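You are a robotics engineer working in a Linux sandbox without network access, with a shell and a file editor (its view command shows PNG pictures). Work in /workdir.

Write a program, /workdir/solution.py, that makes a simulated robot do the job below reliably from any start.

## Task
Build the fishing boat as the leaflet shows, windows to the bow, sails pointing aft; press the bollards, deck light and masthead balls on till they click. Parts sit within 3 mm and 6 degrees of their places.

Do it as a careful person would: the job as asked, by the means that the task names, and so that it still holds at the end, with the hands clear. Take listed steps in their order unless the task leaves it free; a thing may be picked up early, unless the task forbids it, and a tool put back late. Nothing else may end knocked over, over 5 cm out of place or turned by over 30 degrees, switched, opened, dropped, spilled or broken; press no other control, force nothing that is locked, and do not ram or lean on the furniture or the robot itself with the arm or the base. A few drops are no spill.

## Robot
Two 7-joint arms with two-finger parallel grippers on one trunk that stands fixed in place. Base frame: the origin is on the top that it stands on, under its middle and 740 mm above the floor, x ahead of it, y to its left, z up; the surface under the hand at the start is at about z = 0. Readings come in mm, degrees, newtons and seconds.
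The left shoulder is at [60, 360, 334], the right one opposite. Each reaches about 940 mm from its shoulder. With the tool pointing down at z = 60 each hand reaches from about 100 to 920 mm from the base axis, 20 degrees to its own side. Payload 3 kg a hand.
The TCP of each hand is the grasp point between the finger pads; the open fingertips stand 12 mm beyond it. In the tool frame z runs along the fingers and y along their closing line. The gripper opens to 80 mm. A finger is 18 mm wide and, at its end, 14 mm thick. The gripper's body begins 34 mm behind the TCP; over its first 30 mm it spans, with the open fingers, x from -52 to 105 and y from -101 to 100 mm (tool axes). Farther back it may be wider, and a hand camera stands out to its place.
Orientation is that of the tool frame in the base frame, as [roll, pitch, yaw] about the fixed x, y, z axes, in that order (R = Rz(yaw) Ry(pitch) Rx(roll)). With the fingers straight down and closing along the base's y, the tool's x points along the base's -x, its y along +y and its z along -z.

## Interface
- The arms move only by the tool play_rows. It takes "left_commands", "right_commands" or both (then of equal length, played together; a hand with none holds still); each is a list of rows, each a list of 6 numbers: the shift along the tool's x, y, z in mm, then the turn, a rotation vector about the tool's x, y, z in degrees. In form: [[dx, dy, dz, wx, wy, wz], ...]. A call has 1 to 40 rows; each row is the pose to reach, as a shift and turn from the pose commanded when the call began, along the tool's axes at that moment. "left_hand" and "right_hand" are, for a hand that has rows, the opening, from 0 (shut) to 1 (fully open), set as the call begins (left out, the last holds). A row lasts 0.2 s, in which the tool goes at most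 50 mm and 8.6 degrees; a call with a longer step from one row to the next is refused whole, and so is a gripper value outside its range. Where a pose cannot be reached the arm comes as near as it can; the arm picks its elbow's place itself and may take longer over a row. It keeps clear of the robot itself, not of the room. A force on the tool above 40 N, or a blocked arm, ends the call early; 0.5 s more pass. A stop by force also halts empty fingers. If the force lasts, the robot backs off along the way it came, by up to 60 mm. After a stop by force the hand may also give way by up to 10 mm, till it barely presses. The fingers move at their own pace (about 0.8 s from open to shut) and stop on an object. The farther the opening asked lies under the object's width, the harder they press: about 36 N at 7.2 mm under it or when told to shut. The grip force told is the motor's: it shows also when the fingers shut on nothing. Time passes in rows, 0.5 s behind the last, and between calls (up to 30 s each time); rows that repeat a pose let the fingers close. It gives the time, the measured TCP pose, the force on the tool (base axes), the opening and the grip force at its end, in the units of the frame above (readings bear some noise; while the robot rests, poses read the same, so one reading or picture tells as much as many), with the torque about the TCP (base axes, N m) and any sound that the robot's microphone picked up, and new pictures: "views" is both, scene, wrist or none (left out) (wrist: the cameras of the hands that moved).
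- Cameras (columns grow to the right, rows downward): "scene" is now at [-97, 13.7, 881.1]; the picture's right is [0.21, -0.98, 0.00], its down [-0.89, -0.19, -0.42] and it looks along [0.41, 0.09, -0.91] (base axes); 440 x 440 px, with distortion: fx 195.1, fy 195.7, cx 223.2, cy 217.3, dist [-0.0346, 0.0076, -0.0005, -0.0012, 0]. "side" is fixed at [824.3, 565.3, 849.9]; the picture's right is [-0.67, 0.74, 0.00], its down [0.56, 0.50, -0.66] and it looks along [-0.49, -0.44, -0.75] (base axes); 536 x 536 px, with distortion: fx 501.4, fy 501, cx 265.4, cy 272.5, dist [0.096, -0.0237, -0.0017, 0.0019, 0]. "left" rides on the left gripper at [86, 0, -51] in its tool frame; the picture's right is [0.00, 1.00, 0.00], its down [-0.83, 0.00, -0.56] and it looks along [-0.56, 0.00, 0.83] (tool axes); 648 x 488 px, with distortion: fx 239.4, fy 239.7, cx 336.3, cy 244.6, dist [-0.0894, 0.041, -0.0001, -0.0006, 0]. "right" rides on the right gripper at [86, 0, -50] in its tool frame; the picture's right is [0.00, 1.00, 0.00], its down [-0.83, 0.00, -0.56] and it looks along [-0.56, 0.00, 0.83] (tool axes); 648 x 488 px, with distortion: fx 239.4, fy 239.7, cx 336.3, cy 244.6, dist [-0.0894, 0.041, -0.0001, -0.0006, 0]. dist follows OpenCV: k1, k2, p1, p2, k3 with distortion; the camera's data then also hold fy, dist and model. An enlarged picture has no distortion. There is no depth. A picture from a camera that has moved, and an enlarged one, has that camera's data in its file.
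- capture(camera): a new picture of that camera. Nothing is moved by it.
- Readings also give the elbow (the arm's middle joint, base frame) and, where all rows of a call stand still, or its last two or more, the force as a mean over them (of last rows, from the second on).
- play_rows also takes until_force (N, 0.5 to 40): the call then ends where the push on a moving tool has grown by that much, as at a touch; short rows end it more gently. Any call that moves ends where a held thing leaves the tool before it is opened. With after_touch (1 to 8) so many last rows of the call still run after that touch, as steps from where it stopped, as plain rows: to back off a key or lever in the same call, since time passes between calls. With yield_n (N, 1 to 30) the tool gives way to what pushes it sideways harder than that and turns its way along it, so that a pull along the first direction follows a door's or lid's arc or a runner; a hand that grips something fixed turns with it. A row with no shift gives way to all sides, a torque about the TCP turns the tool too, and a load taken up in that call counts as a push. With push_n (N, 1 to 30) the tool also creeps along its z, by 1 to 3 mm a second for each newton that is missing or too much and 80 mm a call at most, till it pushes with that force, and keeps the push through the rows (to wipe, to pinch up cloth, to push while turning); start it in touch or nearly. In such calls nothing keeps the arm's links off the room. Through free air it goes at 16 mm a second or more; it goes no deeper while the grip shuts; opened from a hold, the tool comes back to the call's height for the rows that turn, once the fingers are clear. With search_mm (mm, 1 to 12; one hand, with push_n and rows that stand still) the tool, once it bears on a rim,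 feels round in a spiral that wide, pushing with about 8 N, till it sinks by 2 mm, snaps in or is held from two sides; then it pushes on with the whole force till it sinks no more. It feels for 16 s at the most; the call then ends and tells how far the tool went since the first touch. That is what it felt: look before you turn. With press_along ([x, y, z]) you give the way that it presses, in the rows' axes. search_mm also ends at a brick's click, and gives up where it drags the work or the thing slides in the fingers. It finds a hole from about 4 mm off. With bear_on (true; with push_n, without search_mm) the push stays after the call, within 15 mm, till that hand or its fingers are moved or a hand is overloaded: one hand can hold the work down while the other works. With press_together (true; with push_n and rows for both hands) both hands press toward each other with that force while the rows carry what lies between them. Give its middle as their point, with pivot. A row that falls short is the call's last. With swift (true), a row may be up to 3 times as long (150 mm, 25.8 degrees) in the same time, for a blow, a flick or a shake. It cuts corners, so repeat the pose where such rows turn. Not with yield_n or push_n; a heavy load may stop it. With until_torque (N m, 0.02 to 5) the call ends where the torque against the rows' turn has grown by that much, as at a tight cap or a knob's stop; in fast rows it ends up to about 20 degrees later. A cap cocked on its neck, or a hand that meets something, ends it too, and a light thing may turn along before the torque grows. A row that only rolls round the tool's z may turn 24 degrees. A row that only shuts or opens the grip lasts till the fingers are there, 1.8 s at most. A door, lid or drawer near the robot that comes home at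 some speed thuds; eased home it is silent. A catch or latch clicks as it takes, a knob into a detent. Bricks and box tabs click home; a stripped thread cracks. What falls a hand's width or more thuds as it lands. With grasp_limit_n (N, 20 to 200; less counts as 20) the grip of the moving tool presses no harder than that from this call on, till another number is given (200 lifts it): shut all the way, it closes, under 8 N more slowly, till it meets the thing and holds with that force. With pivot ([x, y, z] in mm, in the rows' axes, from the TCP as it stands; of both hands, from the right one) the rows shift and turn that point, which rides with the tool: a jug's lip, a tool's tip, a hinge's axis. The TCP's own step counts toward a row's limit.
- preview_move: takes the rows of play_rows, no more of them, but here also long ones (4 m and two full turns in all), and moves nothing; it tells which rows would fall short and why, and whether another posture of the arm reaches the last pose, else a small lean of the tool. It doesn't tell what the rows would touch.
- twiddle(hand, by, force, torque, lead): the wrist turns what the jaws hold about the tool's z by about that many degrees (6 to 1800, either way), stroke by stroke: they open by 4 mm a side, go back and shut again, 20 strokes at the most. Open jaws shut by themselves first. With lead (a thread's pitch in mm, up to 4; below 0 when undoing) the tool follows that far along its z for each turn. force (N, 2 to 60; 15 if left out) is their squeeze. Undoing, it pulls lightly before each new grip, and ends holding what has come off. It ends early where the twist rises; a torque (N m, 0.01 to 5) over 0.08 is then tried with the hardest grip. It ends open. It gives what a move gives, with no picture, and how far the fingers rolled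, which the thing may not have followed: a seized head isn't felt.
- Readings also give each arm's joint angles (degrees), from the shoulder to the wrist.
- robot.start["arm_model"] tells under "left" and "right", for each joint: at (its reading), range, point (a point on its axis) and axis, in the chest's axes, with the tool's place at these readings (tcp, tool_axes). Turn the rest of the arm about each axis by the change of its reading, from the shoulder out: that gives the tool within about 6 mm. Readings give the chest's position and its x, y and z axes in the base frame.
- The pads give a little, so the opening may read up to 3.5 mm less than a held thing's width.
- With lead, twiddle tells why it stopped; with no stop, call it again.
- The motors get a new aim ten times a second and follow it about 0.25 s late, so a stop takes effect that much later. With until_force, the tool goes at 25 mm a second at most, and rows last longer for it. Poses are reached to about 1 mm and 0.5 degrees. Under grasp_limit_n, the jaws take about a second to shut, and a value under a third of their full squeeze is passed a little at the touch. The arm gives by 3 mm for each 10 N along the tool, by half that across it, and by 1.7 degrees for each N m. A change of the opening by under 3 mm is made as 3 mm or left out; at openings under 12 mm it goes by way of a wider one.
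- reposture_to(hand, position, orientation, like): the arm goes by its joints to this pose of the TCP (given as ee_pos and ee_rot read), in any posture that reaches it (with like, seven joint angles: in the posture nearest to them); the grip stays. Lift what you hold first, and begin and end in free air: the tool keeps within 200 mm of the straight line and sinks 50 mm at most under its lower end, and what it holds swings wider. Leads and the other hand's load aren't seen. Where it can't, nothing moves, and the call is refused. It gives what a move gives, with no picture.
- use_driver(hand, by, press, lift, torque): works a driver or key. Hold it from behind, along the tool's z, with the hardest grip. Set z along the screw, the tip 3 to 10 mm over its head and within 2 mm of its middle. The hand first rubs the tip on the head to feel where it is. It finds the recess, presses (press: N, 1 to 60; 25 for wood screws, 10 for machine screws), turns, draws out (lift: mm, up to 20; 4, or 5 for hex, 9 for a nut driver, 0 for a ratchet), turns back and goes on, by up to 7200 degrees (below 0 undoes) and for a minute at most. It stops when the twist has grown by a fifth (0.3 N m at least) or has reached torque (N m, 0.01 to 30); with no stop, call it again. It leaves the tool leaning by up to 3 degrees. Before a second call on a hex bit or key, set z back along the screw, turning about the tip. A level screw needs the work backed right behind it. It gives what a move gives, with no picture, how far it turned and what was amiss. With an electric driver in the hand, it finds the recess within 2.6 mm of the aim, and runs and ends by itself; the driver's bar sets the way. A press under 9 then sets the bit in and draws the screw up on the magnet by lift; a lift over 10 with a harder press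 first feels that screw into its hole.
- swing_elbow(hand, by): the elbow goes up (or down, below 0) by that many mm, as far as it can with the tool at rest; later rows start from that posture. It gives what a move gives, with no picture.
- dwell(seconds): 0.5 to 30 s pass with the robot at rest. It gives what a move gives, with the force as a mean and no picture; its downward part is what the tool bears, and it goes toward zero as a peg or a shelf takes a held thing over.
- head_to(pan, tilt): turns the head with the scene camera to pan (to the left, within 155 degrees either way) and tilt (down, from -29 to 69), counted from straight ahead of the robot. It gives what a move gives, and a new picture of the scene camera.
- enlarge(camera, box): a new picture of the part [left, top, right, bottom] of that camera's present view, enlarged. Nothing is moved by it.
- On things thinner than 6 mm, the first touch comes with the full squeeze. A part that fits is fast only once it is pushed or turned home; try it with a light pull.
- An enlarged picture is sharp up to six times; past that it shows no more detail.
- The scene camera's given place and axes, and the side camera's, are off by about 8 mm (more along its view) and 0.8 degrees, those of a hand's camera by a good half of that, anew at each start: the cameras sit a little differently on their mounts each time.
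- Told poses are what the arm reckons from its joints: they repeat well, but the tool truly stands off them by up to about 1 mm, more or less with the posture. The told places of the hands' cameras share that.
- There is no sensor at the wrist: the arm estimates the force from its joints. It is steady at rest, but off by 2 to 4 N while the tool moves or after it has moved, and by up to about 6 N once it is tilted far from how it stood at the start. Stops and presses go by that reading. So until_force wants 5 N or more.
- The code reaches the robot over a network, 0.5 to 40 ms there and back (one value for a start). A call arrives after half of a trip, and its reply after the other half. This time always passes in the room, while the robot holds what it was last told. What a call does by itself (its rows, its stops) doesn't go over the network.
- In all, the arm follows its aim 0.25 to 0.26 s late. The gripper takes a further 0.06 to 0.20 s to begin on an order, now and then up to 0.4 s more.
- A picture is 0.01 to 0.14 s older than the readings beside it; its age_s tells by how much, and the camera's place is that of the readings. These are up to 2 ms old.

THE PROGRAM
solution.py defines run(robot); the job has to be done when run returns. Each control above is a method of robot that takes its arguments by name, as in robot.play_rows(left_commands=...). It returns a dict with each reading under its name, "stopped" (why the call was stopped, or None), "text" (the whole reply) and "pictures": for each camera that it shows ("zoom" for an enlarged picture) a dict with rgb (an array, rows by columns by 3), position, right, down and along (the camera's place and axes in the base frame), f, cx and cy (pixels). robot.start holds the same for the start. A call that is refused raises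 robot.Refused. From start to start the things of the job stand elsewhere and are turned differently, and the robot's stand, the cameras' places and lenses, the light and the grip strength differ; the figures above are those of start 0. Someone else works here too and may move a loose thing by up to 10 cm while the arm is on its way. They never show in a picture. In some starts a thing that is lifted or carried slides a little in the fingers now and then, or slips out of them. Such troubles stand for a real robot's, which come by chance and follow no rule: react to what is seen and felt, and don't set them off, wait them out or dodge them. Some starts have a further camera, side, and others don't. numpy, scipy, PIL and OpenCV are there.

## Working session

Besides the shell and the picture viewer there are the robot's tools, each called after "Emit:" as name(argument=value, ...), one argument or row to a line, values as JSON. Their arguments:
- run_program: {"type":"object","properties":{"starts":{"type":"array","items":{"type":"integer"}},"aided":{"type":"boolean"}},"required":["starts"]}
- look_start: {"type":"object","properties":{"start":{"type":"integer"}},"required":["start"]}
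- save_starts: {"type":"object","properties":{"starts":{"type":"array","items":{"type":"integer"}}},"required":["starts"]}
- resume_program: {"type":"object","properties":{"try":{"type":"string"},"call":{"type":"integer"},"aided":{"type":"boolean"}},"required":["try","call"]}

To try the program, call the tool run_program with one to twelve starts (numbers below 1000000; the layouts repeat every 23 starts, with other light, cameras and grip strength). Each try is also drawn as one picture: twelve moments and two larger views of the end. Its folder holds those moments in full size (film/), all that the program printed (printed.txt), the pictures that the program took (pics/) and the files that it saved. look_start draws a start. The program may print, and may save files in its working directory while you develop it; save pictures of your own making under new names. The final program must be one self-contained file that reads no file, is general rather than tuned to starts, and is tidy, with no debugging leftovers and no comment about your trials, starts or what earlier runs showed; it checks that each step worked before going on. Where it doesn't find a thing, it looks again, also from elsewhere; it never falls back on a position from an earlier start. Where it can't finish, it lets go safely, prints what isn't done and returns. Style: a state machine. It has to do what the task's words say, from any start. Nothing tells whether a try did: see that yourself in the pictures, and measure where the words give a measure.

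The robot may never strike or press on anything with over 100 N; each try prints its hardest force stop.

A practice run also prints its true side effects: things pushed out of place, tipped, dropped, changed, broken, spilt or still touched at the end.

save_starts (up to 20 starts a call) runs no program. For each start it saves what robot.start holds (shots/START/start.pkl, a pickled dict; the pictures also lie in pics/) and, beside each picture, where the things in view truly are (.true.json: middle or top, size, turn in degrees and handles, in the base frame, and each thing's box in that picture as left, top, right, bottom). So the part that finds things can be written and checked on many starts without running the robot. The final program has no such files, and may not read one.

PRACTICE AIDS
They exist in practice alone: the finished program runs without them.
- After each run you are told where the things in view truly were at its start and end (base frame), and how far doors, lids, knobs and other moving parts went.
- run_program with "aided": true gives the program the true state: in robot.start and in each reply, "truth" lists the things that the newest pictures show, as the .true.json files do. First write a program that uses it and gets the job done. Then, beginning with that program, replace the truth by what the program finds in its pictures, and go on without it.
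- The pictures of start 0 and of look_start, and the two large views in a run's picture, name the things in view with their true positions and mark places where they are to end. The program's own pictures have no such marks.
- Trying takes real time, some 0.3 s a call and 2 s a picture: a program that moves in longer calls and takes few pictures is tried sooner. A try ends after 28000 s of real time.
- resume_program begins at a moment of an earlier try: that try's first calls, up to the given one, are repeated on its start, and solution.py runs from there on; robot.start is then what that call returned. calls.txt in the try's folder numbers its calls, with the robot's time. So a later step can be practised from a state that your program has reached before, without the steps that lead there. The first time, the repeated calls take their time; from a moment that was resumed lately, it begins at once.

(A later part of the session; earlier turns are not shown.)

View /workdir/v/a.png

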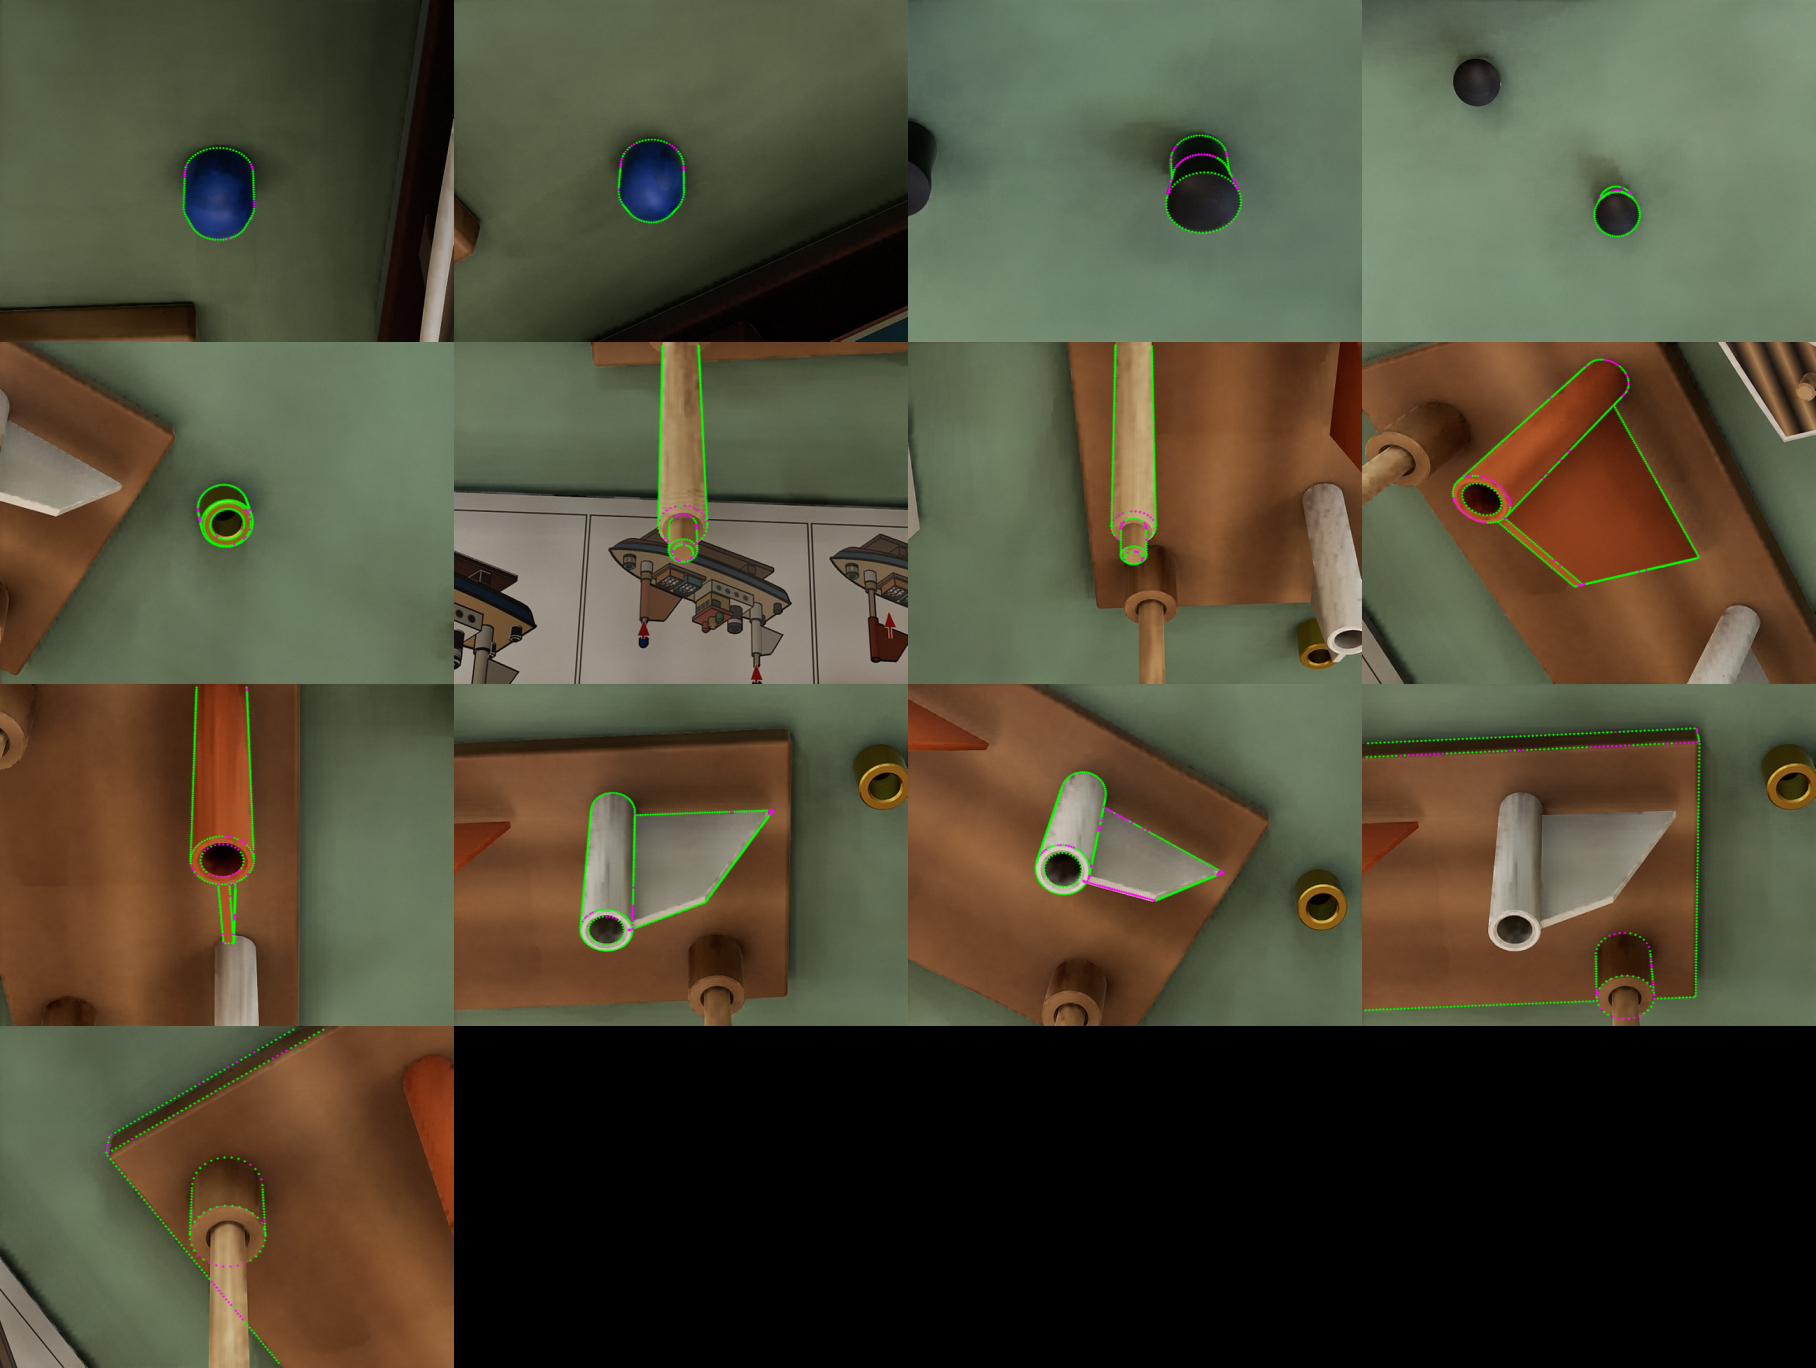

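```bash
cd /workdir/dev; cat g_hull.py g_out.py cal0.py t_table.py; cat > t3.py <<'E'
import json,glob,numpy as np
np.set_printoptions(precision=0,suppress=True)
for s in range(23):
    T={}
    for f in sorted(glob.glob(f'../shots/{s}/pics/*.true.json')):
        for t in json.load(open(f))['things']: T[(t['name'],tuple(t['centre']))]=t
    m=[t for t in T.values() if t['name']=='mast']
    if len(m)<2: print(s,'masts',len(m)); continue
    c=(np.array(m[0]['centre'])+m[1]['centre'])[:2]/2; a=np.radians(m[0]['yaw']); R=np.array([[np.cos(a),np.sin(a)],[-np.sin(a),np.cos(a)]])
    print(s,c,m[0]['yaw'],[(t['name'][:2],R@(np.array(t['centre'][:2])-c),t['yaw']) for t in T.values() if 'sail' in t['name'] or t['name']=='mast'],sorted({t['name'] for t in T.values()}-{'boat hull','deckhouse','wheelhouse','cabin roof','red side lamp','green side lamp','smokestack','teal fish load','orange fish load','winch drum','mast','orange sail','white sail','mast collar','deck light'}))
E
python3 t3.py
```

```text
from geo import *
R='/workdir/runs/005_start0/hull_'
views=[V(R+f'{k}_{j}') for k in range(4) for j in range(4)]
par=dict(deck=60,fx=102.3,fr=11,fz=84,fh=6.5,fh2=5.5,ax=-136,az=96.5,wx=140.3,wr=4,wz=79,rx=-90,rr=4,rz=119,sx=-43,sw=8,sz=126,tr=3,tz=135,bx=-165,by=26,br=3,bz=70,ch=1,
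  hx=31,hl=80,hw=54,hz=69,il=35,iw=46,ix=18.5,chz=1)
def peg(r,z0,z1,x,y,c,cz): return lathe([(r,z0),(r,z1-cz),(r-c,z1)],x,y)
def build(p):
    g=lambda *k:[p[i] for i in k]; d=p['deck']
    solids=[lathe([(p['fr'],d),(p['fr'],p['fz'])],p['fx']),lathe([(p['fr'],d),(p['fr'],p['az'])],p['ax']),
      peg(p['wr'],d,p['wz'],p['wx'],0,p['ch'],p['chz']),peg(p['rr'],d,p['rz'],p['rx'],0,p['ch'],p['chz']),block(p['sw'],p['sw'],d,p['sz'],p['sx']),peg(p['tr'],p['sz'],p['tz'],p['sx'],0,p['ch'],p['chz']),
      peg(p['br'],d,p['bz'],p['bx'],p['by'],p['ch'],p['chz']),peg(p['br'],d,p['bz'],p['bx'],-p['by'],p['ch'],p['chz']),block(p['hl'],p['hw'],d,p['hz'],p['hx'])]
    marks=[circle(p['fh'],p['fz'],p['fx']),circle(p['fh'],p['az'],p['ax']),rectangle(p['il'],p['iw'],p['hz'],p['hx']+p['ix']),rectangle(p['il'],p['iw'],p['hz'],p['hx']-p['ix'])]
    return Shape(solids,marks,1.0)
free=[k for k in par if k not in('fh2','sx')]
sh,P=learn(views,build,par,free,frame([285,40,0],-90),[1,1,0,.1,.1,1],widths=(6,5,4,3,3,2,2,2),sig=1)
mont([draw(views[k],[(sh,P[k])]) for k in (0,1,2,3,9,14)],'/workdir/v/a.png',3)
from geo import *
R='/workdir/runs/005_start0/hull_'
views=[V(R+f'{k}_{j}') for k in range(4) for j in range(4)]
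P=frame([284.7,40.46,0],-89.97)
for x in [-170,-160,-140,-120,-100,-80,-60,-40,-20,0,20,40,60,80,100,120,140,160,170,176,180]:
    ws=[];wo=[]
    for v in views:
        for sgn in (1,-1):
            y=np.arange(0.5,66,.05); pts=carry(P,np.c_[np.full(len(y),x),sgn*y,np.full(len(y),62)])
            px=v.project(pts)
            col=cv2.remap(v.rgb.astype(np.float32),px[None].astype(np.float32),None,cv2.INTER_LINEAR)[0]
            wh=(col[:,2]>0.8*col[:,0])&(col[:,2]>140)&(col[:,0]>=col[:,1])&(y>(12 if abs(abs(x)-120)<30 else 0))
            if wh.sum()>15 and v.within(px[wh],8).all() and y[wh].max()-y[wh].min()<6: ws.append(y[wh].min()); wo.append(y[wh].max())
    print(x,len(ws),np.round(np.percentile(ws,[20,50,80]),2),np.round(np.percentile(wo,[0,20,50,80]),2))
for s in (1,-1):
  for v in views:
    x=s*np.arange(172,190,.05); px=v.project(carry(P,np.c_[x,np.full(len(x),0 if s>0 else 35),np.full(len(x),62)]))
    if not v.within(px).all(): continue
    col=cv2.remap(v.rgb.astype(np.float32),px[None].astype(np.float32),None,cv2.INTER_LINEAR)[0]
    wh=(col[:,2]>0.8*col[:,0])&(col[:,2]>140)&(col[:,0]>=col[:,1])
    if wh.any(): print(x[wh][[0,-1]].round(2))
from off import *
R='/workdir/runs/005_start0/'
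V=[load(R+f'cal_{k}_{j}') for k in range(12) for j in (0,1)]
for v in V[::2]:
    print(np.round(v['R'].T@(v['position']-v['p']),2), np.round(Rot.from_matrix(v['R'].T@orth(v['C'])).as_rotvec(degrees=True),3), v['f'],v['cx'],v['cy'])
sift=cv2.SIFT_create(3000)
F=[sift.detectAndCompute(cv2.cvtColor(v['rgb'],cv2.COLOR_RGB2GRAY),None) for v in V]
M=[]
bf=cv2.BFMatcher()
def rays(v,uv): 
    r=np.c_[(uv[:,0]-v['cx'])/v['f'],(uv[:,1]-v['cy'])/v['f'],np.ones(len(uv))]; return r/np.linalg.norm(r,axis=1)[:,None]
for i in range(len(V)):
    for j in range(i+1,len(V)):
        if i//2==j//2: continue
        m=[a for a,b in bf.knnMatch(F[i][1],F[j][1],2) if a.distance<0.65*b.distance]
        if len(m)<30: continue
        a=np.array([F[i][0][x.queryIdx].pt for x in m]); b=np.array([F[j][0][x.trainIdx].pt for x in m])
        Hm,inl=cv2.findHomography(a,b,cv2.RANSAC,1.0); inl=inl.ravel()>0
        if inl.sum()<25: continue
        a=a[inl];b=b[inl]; s=np.random.permutation(len(a))[:80]
        M.append((i,j,a[s]-0.25,b[s]-0.25))
print(len(M))
def res(x,free=False):
    out=[]
    n=np.array([x[6],x[7],1.]); 
    P=[]
    for k,v in enumerate(V):
        o,C=corrected(v,x[:6]); w=dict(v); w['f']=v['f']*(1+x[9]); w['cx']=v['cx']+x[10]; w['cy']=v['cy']+x[11]
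        if free: o=o+x[12+k//2*6:15+k//2*6]; C=Rot.from_rotvec(x[15+k//2*6:18+k//2*6],degrees=True).as_matrix()@C
        P.append((o,C,w))
    for i,j,a,b in M:
        o,C,w=P[i]; r=rays(w,a)@C.T; t=(x[8]-o@n)/(r@n); X=o+t[:,None]*r
        o,C,w=P[j]; q=(X-o)@C; uv=q[:,:2]/q[:,2:]*w['f']+[w['cx'],w['cy']]
        out.append((uv-b).ravel()*0.3)
    if free: out.append((x[12:].reshape(-1,6)/[.2,.2,.2,.03,.03,.03]).ravel())
    out.append(x[9:12]*[100,1,1])
    return np.concatenate(out)
x0=np.r_[np.zeros(6),-1.2,0,-650,0,0,0]
s=least_squares(res,x0,loss='soft_l1',f_scale=0.3,x_scale='jac'); print(np.round(s.x,3), np.std(s.fun)/0.3)
s=least_squares(res,np.r_[s.x,np.zeros(72)],args=(True,),loss='soft_l1',f_scale=1,x_scale='jac'); print(np.round(s.x[:12],4), np.median(np.abs(s.fun))/0.3); print(np.round(s.x[12:].reshape(-1,6),3))
np.save('/workdir/dev/cal0_right.npy',s.x[:6])
o,C=corrected(V[0],s.x); print(V[0]['R'].T@(o-V[0]['p']), V[0]['R'].T@C)
from geo import *
import pickle
out=[]
X,Y=np.meshgrid(np.arange(1000,-350,-5),np.arange(950,-950,-5),indexing='ij')
for s in range(23):
    d=pickle.load(open(f'/workdir/shots/{s}/start.pkl','rb'))
    v=View(d['pictures']['scene'])
    px=v.project(np.stack([X,Y,0*X],-1).reshape(-1,3)).reshape(*X.shape,2)
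    im=cv2.remap(v.rgb[:,:,::-1],px.astype(np.float32),None,cv2.INTER_LINEAR)
    for y in (-600,0,600): cv2.line(im,((950-y)//5,0),((950-y)//5,999),(0,0,255),1)
    for x in (0,600): cv2.line(im,(0,(1000-x)//5),(999,(1000-x)//5),(0,0,255),1)
    cv2.putText(im,str(s),(5,260),0,.8,(0,0,0),2)
    out.append(im)
mont(out,'/workdir/v/a.png',5)
0 [472. 280.] -88.0 [('ma', array([75., -0.]), -88.0), ('or', array([ 39., -70.]), -88.0), ('ma', array([-75.,   0.]), -88.0), ('wh', array([-64., -70.]), -88.0)] []
1 [435. 421.] -89.0 [('ma', array([75., -0.]), -89.0), ('or', array([ 39., -70.]), -89.0), ('ma', array([-75.,   0.]), -89.0), ('wh', array([-65., -70.]), -89.0)] []
2 [432. 434.] -92.0 [('ma', array([75.,  0.]), -92.0), ('or', array([ 39., -70.]), -92.0), ('ma', array([-75.,  -0.]), -92.0), ('wh', array([-65., -70.]), -92.0)] []
3 [332. 498.] -66.0 [('ma', array([75.,  0.]), -66.0), ('or', array([ 39., -70.]), -66.0), ('ma', array([-75.,  -0.]), -66.0), ('wh', array([-64., -70.]), -66.0)] []
4 [453. 338.] -94.0 [('ma', array([75.,  0.]), -94.0), ('or', array([ 40., -70.]), -94.0), ('ma', array([-75.,  -0.]), -94.0), ('wh', array([-65., -70.]), -94.0)] []
5 [368. 458.] -94.0 [('ma', array([75.,  0.]), -94.0), ('or', array([ 39., -70.]), -94.0), ('ma', array([-75.,  -0.]), -94.0), ('wh', array([-65., -70.]), -94.0)] []
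6 [451. 450.] -97.0 [('ma', array([75.,  0.]), -97.0), ('or', array([ 39., -70.]), -97.0), ('ma', array([-75.,  -0.]), -97.0), ('wh', array([-65., -69.]), -97.0)] []
7 [334. 407.] -104.0 [('ma', array([75.,  0.]), -104.0), ('or', array([ 39., -70.]), -104.0), ('ma', array([-75.,  -0.]), -104.0), ('wh', array([-65., -70.]), -104.0)] []
8 [415. 435.] -90.0 [('ma', array([75., -0.]), -90.0), ('or', array([ 39., -70.]), -90.0), ('ma', array([-75.,   0.]), -90.0), ('wh', array([-65., -70.]), -90.0)] ['bollard']
9 [412. 421.] -88.0 [('ma', array([75.,  1.]), -88.0), ('or', array([ 40., -70.]), -88.0), ('ma', array([-75.,  -1.]), -88.0), ('wh', array([-64., -70.]), -88.0)] []
10 [372. 264.] -77.0 [('ma', array([75., -0.]), -77.0), ('or', array([ 39., -70.]), -77.0), ('ma', array([-75.,   0.]), -77.0), ('wh', array([-65., -70.]), -77.0)] []
11 [334. 474.] -87.0 [('ma', array([75.,  0.]), -87.0), ('or', array([ 39., -70.]), -87.0), ('ma', array([-75.,  -0.]), -87.0), ('wh', array([-65., -71.]), -87.0)] []
12 [492. 336.] -114.0 [('ma', array([75., -0.]), -114.0), ('or', array([ 39., -71.]), -114.0), ('ma', array([-75.,   0.]), -114.0), ('wh', array([-65., -71.]), -114.0)] []
13 [470. 348.] -101.0 [('ma', array([75., -0.]), -101.0), ('or', array([ 38., -69.]), -101.0), ('ma', array([-75.,   0.]), -101.0), ('wh', array([-64., -70.]), -101.0)] []
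14 [335. 416.] -68.0 [('ma', array([75., -0.]), -68.0), ('or', array([ 39., -70.]), -68.0), ('ma', array([-75.,   0.]), -68.0), ('wh', array([-64., -70.]), -68.0)] []
15 [501. 436.] -106.0 [('ma', array([75.,  1.]), -106.0), ('or', array([ 40., -70.]), -106.0), ('ma', array([-75.,  -1.]), -106.0), ('wh', array([-64., -70.]), -106.0)] []
16 [378. 355.] -113.0 [('ma', array([75., -0.]), -113.0), ('or', array([ 39., -70.]), -113.0), ('ma', array([-75.,   0.]), -113.0), ('wh', array([-65., -70.]), -113.0)] []
17 [292. 386.] -105.0 [('ma', array([75.,  0.]), -105.0), ('or', array([ 40., -70.]), -105.0), ('ma', array([-75.,  -0.]), -105.0), ('wh', array([-64., -71.]), -105.0)] []
18 [326. 402.] -80.0 [('ma', array([75., -1.]), -80.0), ('or', array([ 39., -70.]), -80.0), ('ma', array([-75.,   1.]), -80.0), ('wh', array([-65., -69.]), -80.0)] []
19 [474. 344.] -81.0 [('ma', array([75., -0.]), -81.0), ('or', array([ 38., -70.]), -81.0), ('ma', array([-75.,   0.]), -81.0), ('wh', array([-66., -70.]), -81.0)] ['bollard']
20 [383. 316.] -102.0 [('ma', array([75.,  1.]), -102.0), ('or', array([ 40., -69.]), -102.0), ('ma', array([-75.,  -1.]), -102.0), ('wh', array([-64., -70.]), -102.0)] []
21 [425. 300.] -117.0 [('ma', array([75., -1.]), -117.0), ('or', array([ 38., -71.]), -117.0), ('ma', array([-75.,   1.]), -117.0), ('wh', array([-66., -70.]), -117.0)] []
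22 [461. 248.] -94.0 [('ma', array([75.,  0.]), -94.0), ('or', array([ 39., -69.]), -94.0), ('ma', array([-75.,  -0.]), -94.0), ('wh', array([-65., -70.]), -94.0)] ['bollard']
```

```bash
cd /workdir; python3 mont.py v/m1.png 6 0.68 $(for s in $(seq 0 23); do ls shots/$s/pics/*scene.png; done)
```

```text
(no output)
```

View /workdir/v/m1.png

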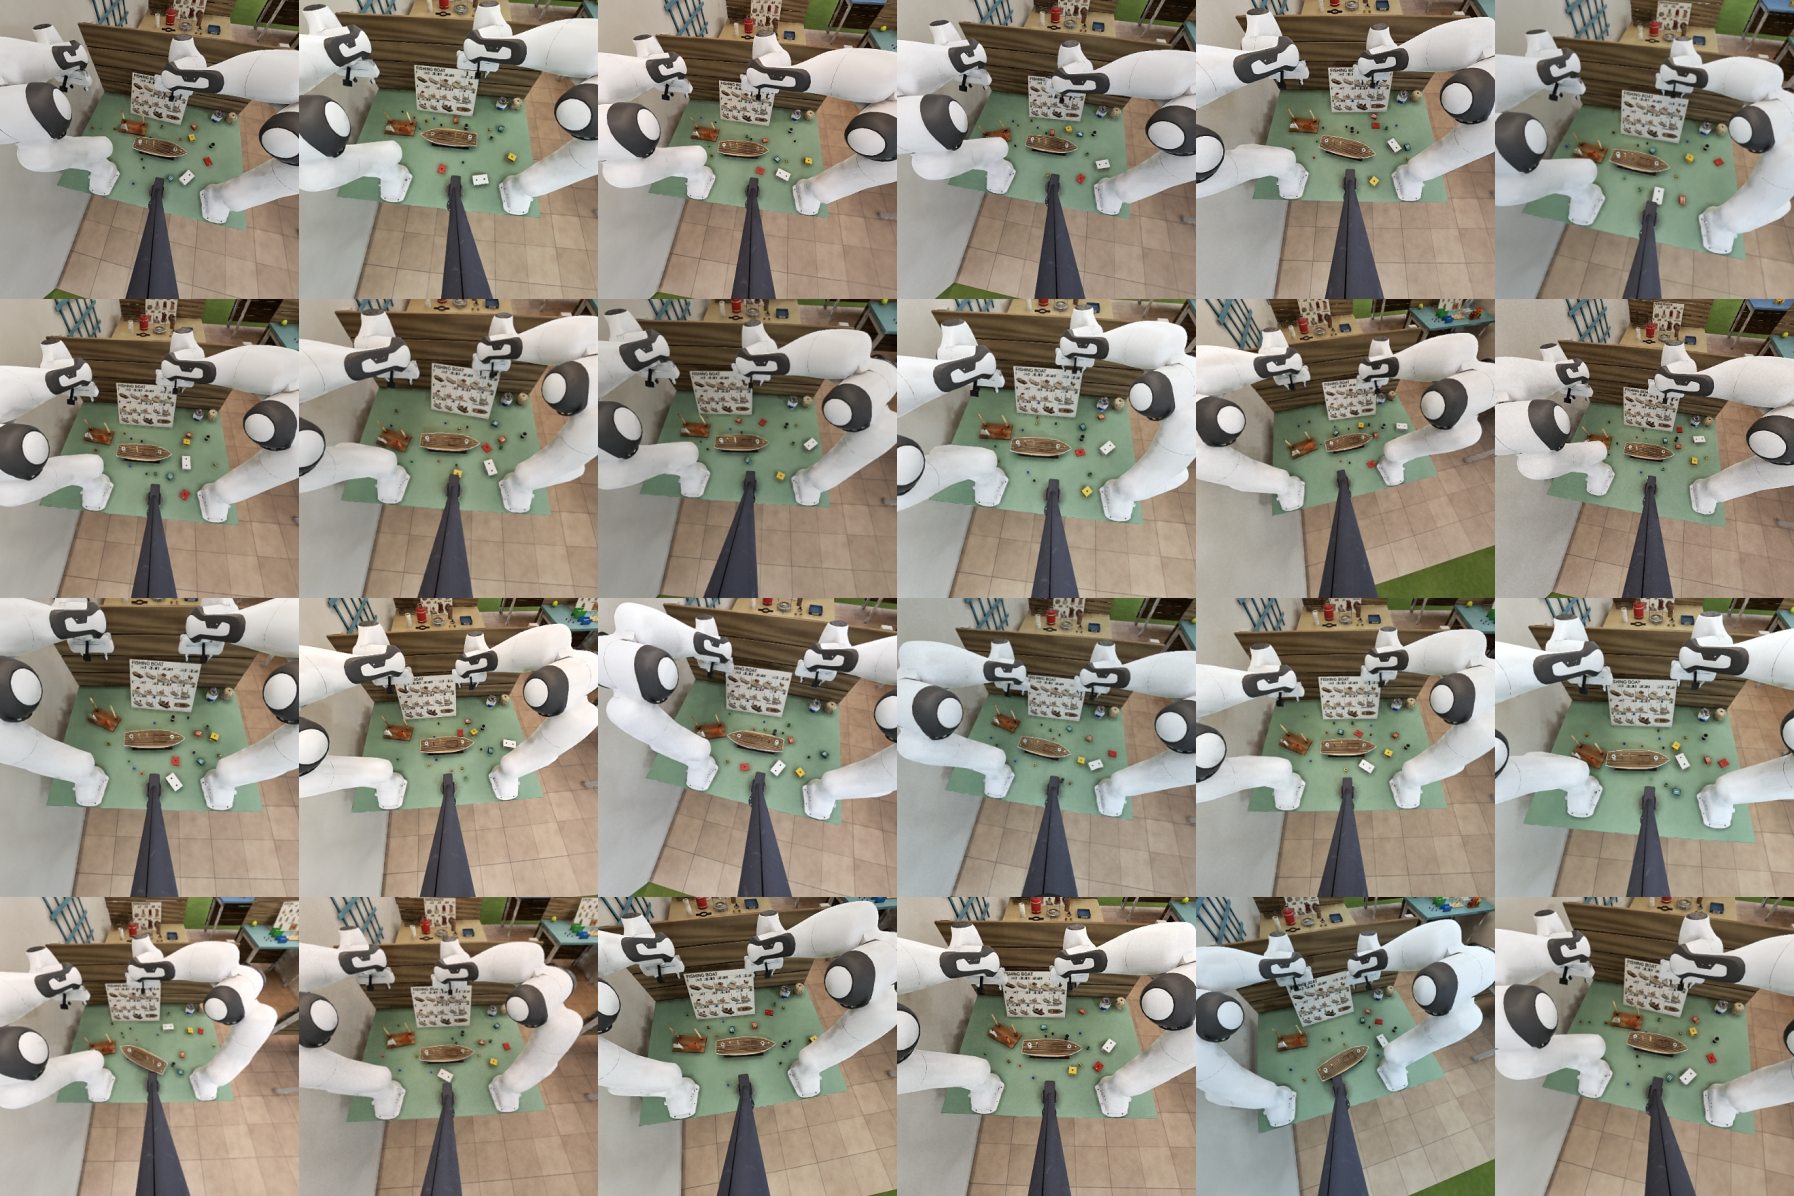

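```bash
cd /workdir; cat > dev/t4.py <<'E'
from geo import *
import pickle
exec(open('/workdir/src/d_arm.py').read())
st=pickle.load(open('/workdir/shots/0/start.pkl','rb'))
A={h:Arm(h,st) for h in('left','right')}
# (link, from, to, radius)
RODS=[
 (0,(0,0,-190),(0,0,-120),60),(0,(0,-10,-80),(0,-78,0),58),
 (1,(0,78,0),(0,10,80),58),(1,(0,0,120),(0,0,190),58),
 (2,(0,0,215),(35,20,270),58),(2,(82,20,316),(82,62,316),55),
 (3,(0,-20,0),(0,-62,0),55),(3,(-40,-25,45),(-82,0,100),58),
 (4,(0,0,-250),(0,10,-210),58),(4,(0,50,-185),(0,55,-175),45),(4,(-12,78,-150),(-14,98,-45),27),(4,(12,78,-150),(14,98,-45),27),(4,(0,45,0),(0,82,0),48),
 (5,(0,0,0),(-45,0,0),48),(5,(-88,0,-38),(-88,0,25),46),
 (6,(0,0,-140),(0,0,-135),46),(6,(-35,-14,-127),(-68,-10,-123),24),(6,(-35,14,-127),(-68,10,-123),24),
 (6,(0,-72,-92),(0,72,-92),31),(6,(0,-77,-62),(0,77,-62),24),(6,(-10,-93,-42),(-10,93,-42),8),(6,(10,-93,-42),(10,93,-42),8),
 (6,(-38,-6,-54),(-38,6,-54),15),(6,(-38,0,-62),(-38,0,-72),17),
 (6,(35,0,-95),(75,0,-66),10),(6,(87,-8,-53),(87,8,-53),20)]
def spheres():
    L=[];C=[];R=[]
    for k,a,b,r in RODS:
        n=int(np.ceil(np.linalg.norm(np.subtract(a,b))/(.8*r)))+1
        C+=list(np.linspace(a,b,n)); L+=[k]*n; R+=[r]*n
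    return np.array(L),np.array(C),np.array(R,float)
L,C,Rr=spheres(); print(len(L))
def over(name,hands,scale=1):
    d=load(name); v=View(d,nudge(CAL0) if d['hand']=='right' else np.eye(4))
    im=cv2.resize(v.rgb[:,:,::-1],None,fx=scale,fy=scale).copy(); 
    for h in hands:
        ax,o=A[h].links(np.array(d['state'][h+'_joint angles']))
        P=np.einsum('nij,nj->ni',ax[0,L],C)+o[0,L]
        m=np.zeros(im.shape[:2],np.uint8)
        for k in range(7):
            m[:]=0
            for p,r in zip(P[L==k],Rr[L==k]):
                e=p-v.pose[:3,3]; dd=np.linalg.norm(e)
                if (e@v.pose[:3,2])<r: continue
                n=e/dd; a=unit(np.cross(n,[.1,.2,1])); b=np.cross(n,a); t=np.arange(40)*np.pi/20
                ring=p-n*r*r/dd+r*np.sqrt(1-r*r/dd/dd)*(np.cos(t)[:,None]*a+np.sin(t)[:,None]*b)
                cv2.fillConvexPoly(m,np.round(v.project(ring)*scale).astype(np.int32),1)
            cs,_=cv2.findContours(m,cv2.RETR_EXTERNAL,cv2.CHAIN_APPROX_NONE); cv2.drawContours(im,cs,-1,[(0,0,255),(255,0,0),(0,200,255),(255,0,255),(0,0,255),(255,0,0),(0,255,255)][k],1)
    return im
R8='/workdir/runs/008_start0/'; R4='/workdir/runs/004_start0/'
import glob; print(glob.glob(R4+'*.png'))
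mont([over(R8+'s1',['left','right'],1.2),over(R8+'s2',['left','right'],1.2),over(R8+'s3',['left','right'],1.2),over(R8+'l2b',['right']),over(R4+'left1',['right']),over(R4+'left2',['right'])],'/workdir/v/a.png',3)
E
cd dev; python3 t4.py
```

```text
149
['/workdir/runs/004_start0/hull_0_2.png', '/workdir/runs/004_start0/hull_1.png', '/workdir/runs/004_start0/hull_4_1.png', '/workdir/runs/004_start0/left0.png', '/workdir/runs/004_start0/hull_3.png', '/workdir/runs/004_start0/hull_3_2.png', '/workdir/runs/004_start0/hull_1_0.png', '/workdir/runs/004_start0/hull_3_1.png', '/workdir/runs/004_start0/leaf.png', '/workdir/runs/004_start0/hull_4_0.png', '/workdir/runs/004_start0/hull_0.png', '/workdir/runs/004_start0/hull_0_1.png', '/workdir/runs/004_start0/hull_4_3.png', '/workdir/runs/004_start0/left2.png', '/workdir/runs/004_start0/hull_4_2.png', '/workdir/runs/004_start0/hull_2_0.png', '/workdir/runs/004_start0/finger_0.png', '/workdir/runs/004_start0/leaf_1.png', '/workdir/runs/004_start0/hull_1_2.png', '/workdir/runs/004_start0/hull_0_0.png', '/workdir/runs/004_start0/side0.png', '/workdir/runs/004_start0/leaf_5.png', '/workdir/runs/004_start0/hull_2_2.png', '/workdir/runs/004_start0/left1.png', '/workdir/runs/004_start0/hull_1_1.png', '/workdir/runs/004_start0/hull_1_3.png', '/workdir/runs/004_start0/hull_4.png', '/workdir/runs/004_start0/hull_2_3.png', '/workdir/runs/004_start0/leaf_4.png', '/workdir/runs/004_start0/hull_0_3.png', '/workdir/runs/004_start0/leaf_0.png', '/workdir/runs/004_start0/hull_3_3.png', '/workdir/runs/004_start0/hull_2.png', '/workdir/runs/004_start0/hull_2_1.png', '/workdir/runs/004_start0/leaf_2.png', '/workdir/runs/004_start0/leaf_3.png', '/workdir/runs/004_start0/hull_3_0.png', '/workdir/runs/004_start0/film.png', '/workdir/runs/004_start0/finger_1.png']
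```

View /workdir/v/a.png

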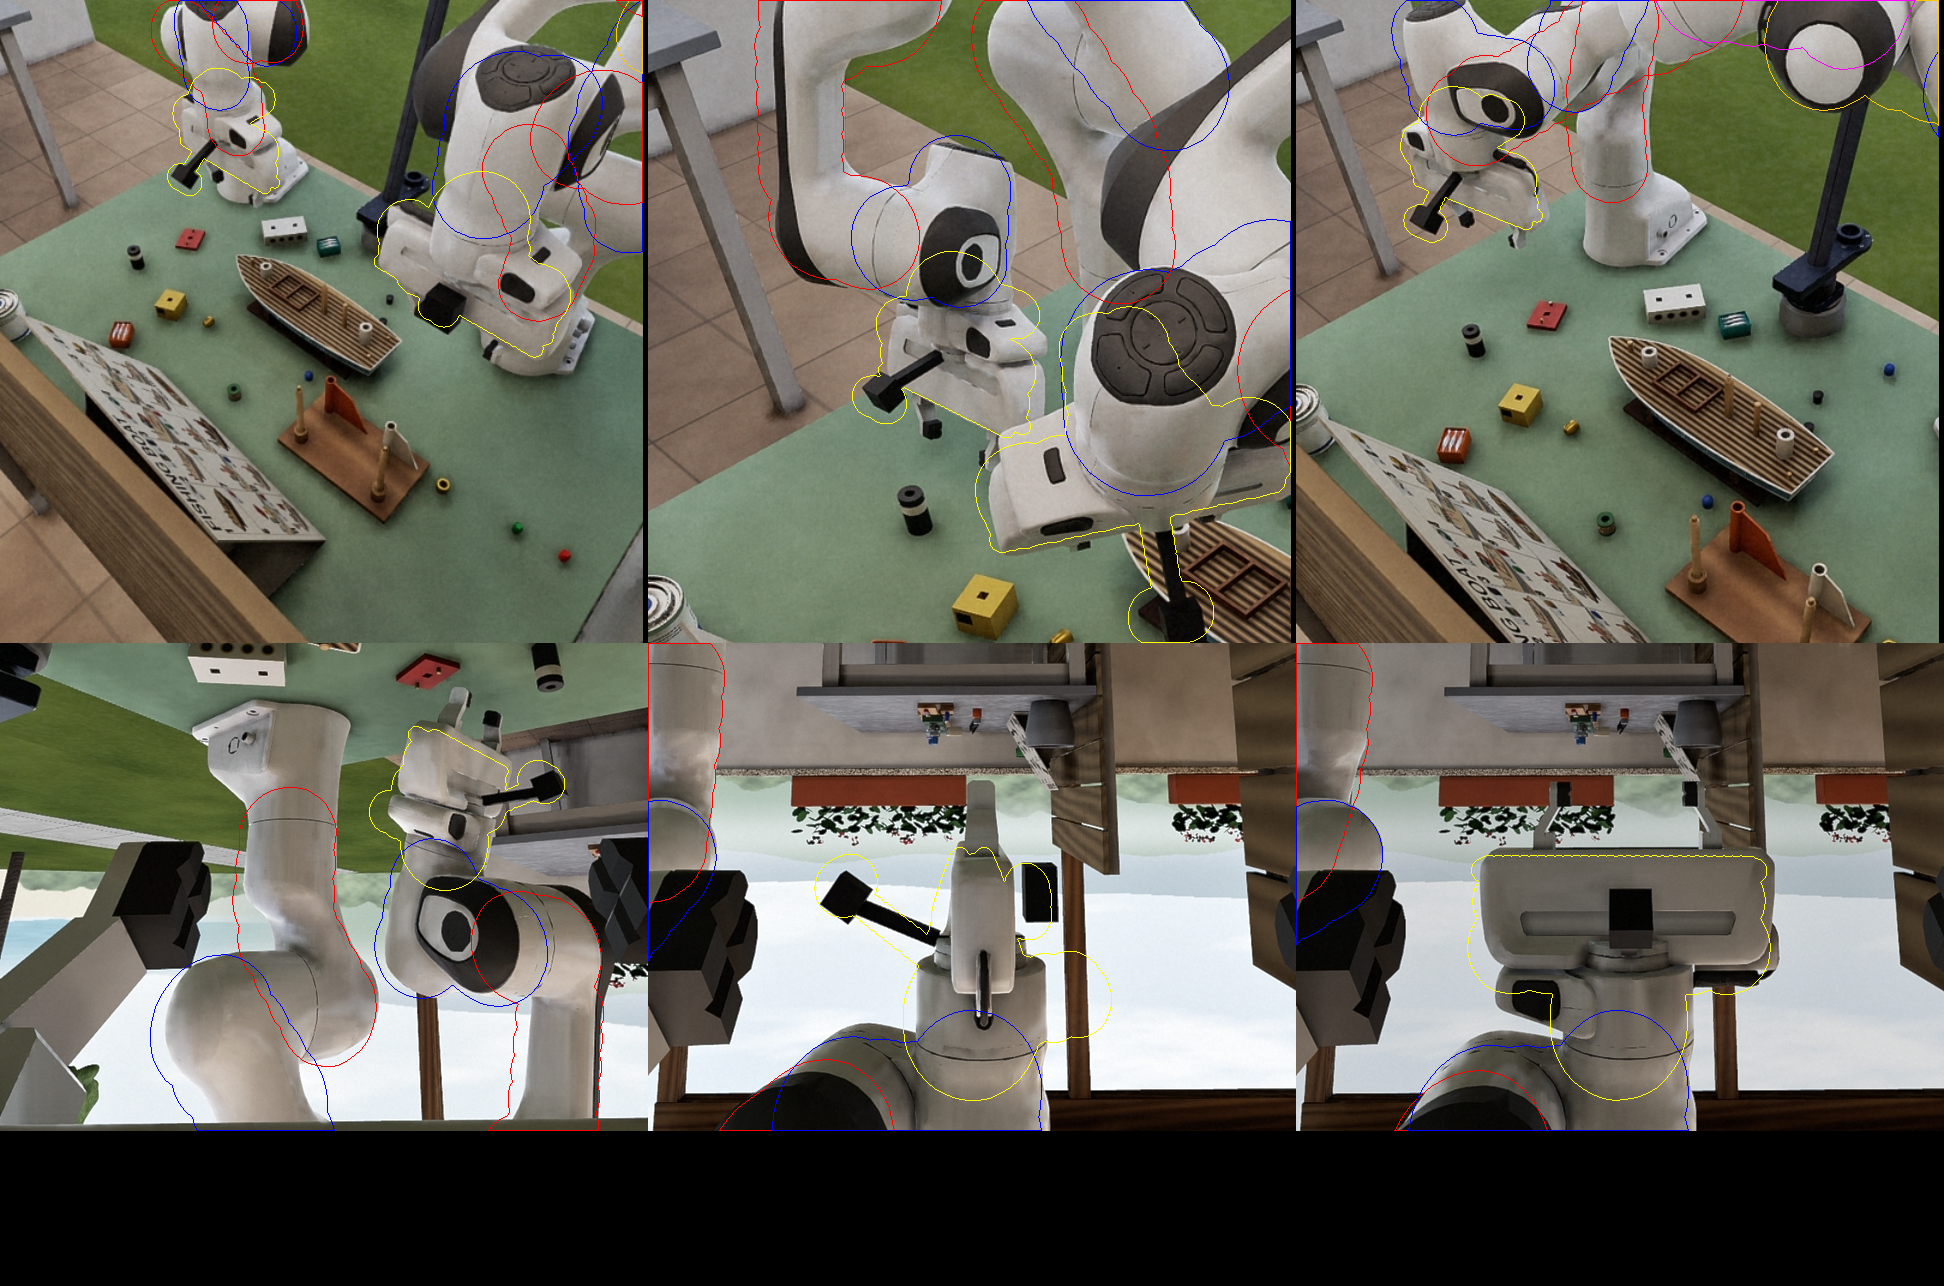

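```bash
cd /workdir; python3 mont.py v/m1.png 4 0.72 $(for s in 1 2 3 4 5 6 7 8 9 10 11 12 13 14 15 16; do ls shots/$s/pics/*right.png; done)
```

```text
(no output)
```

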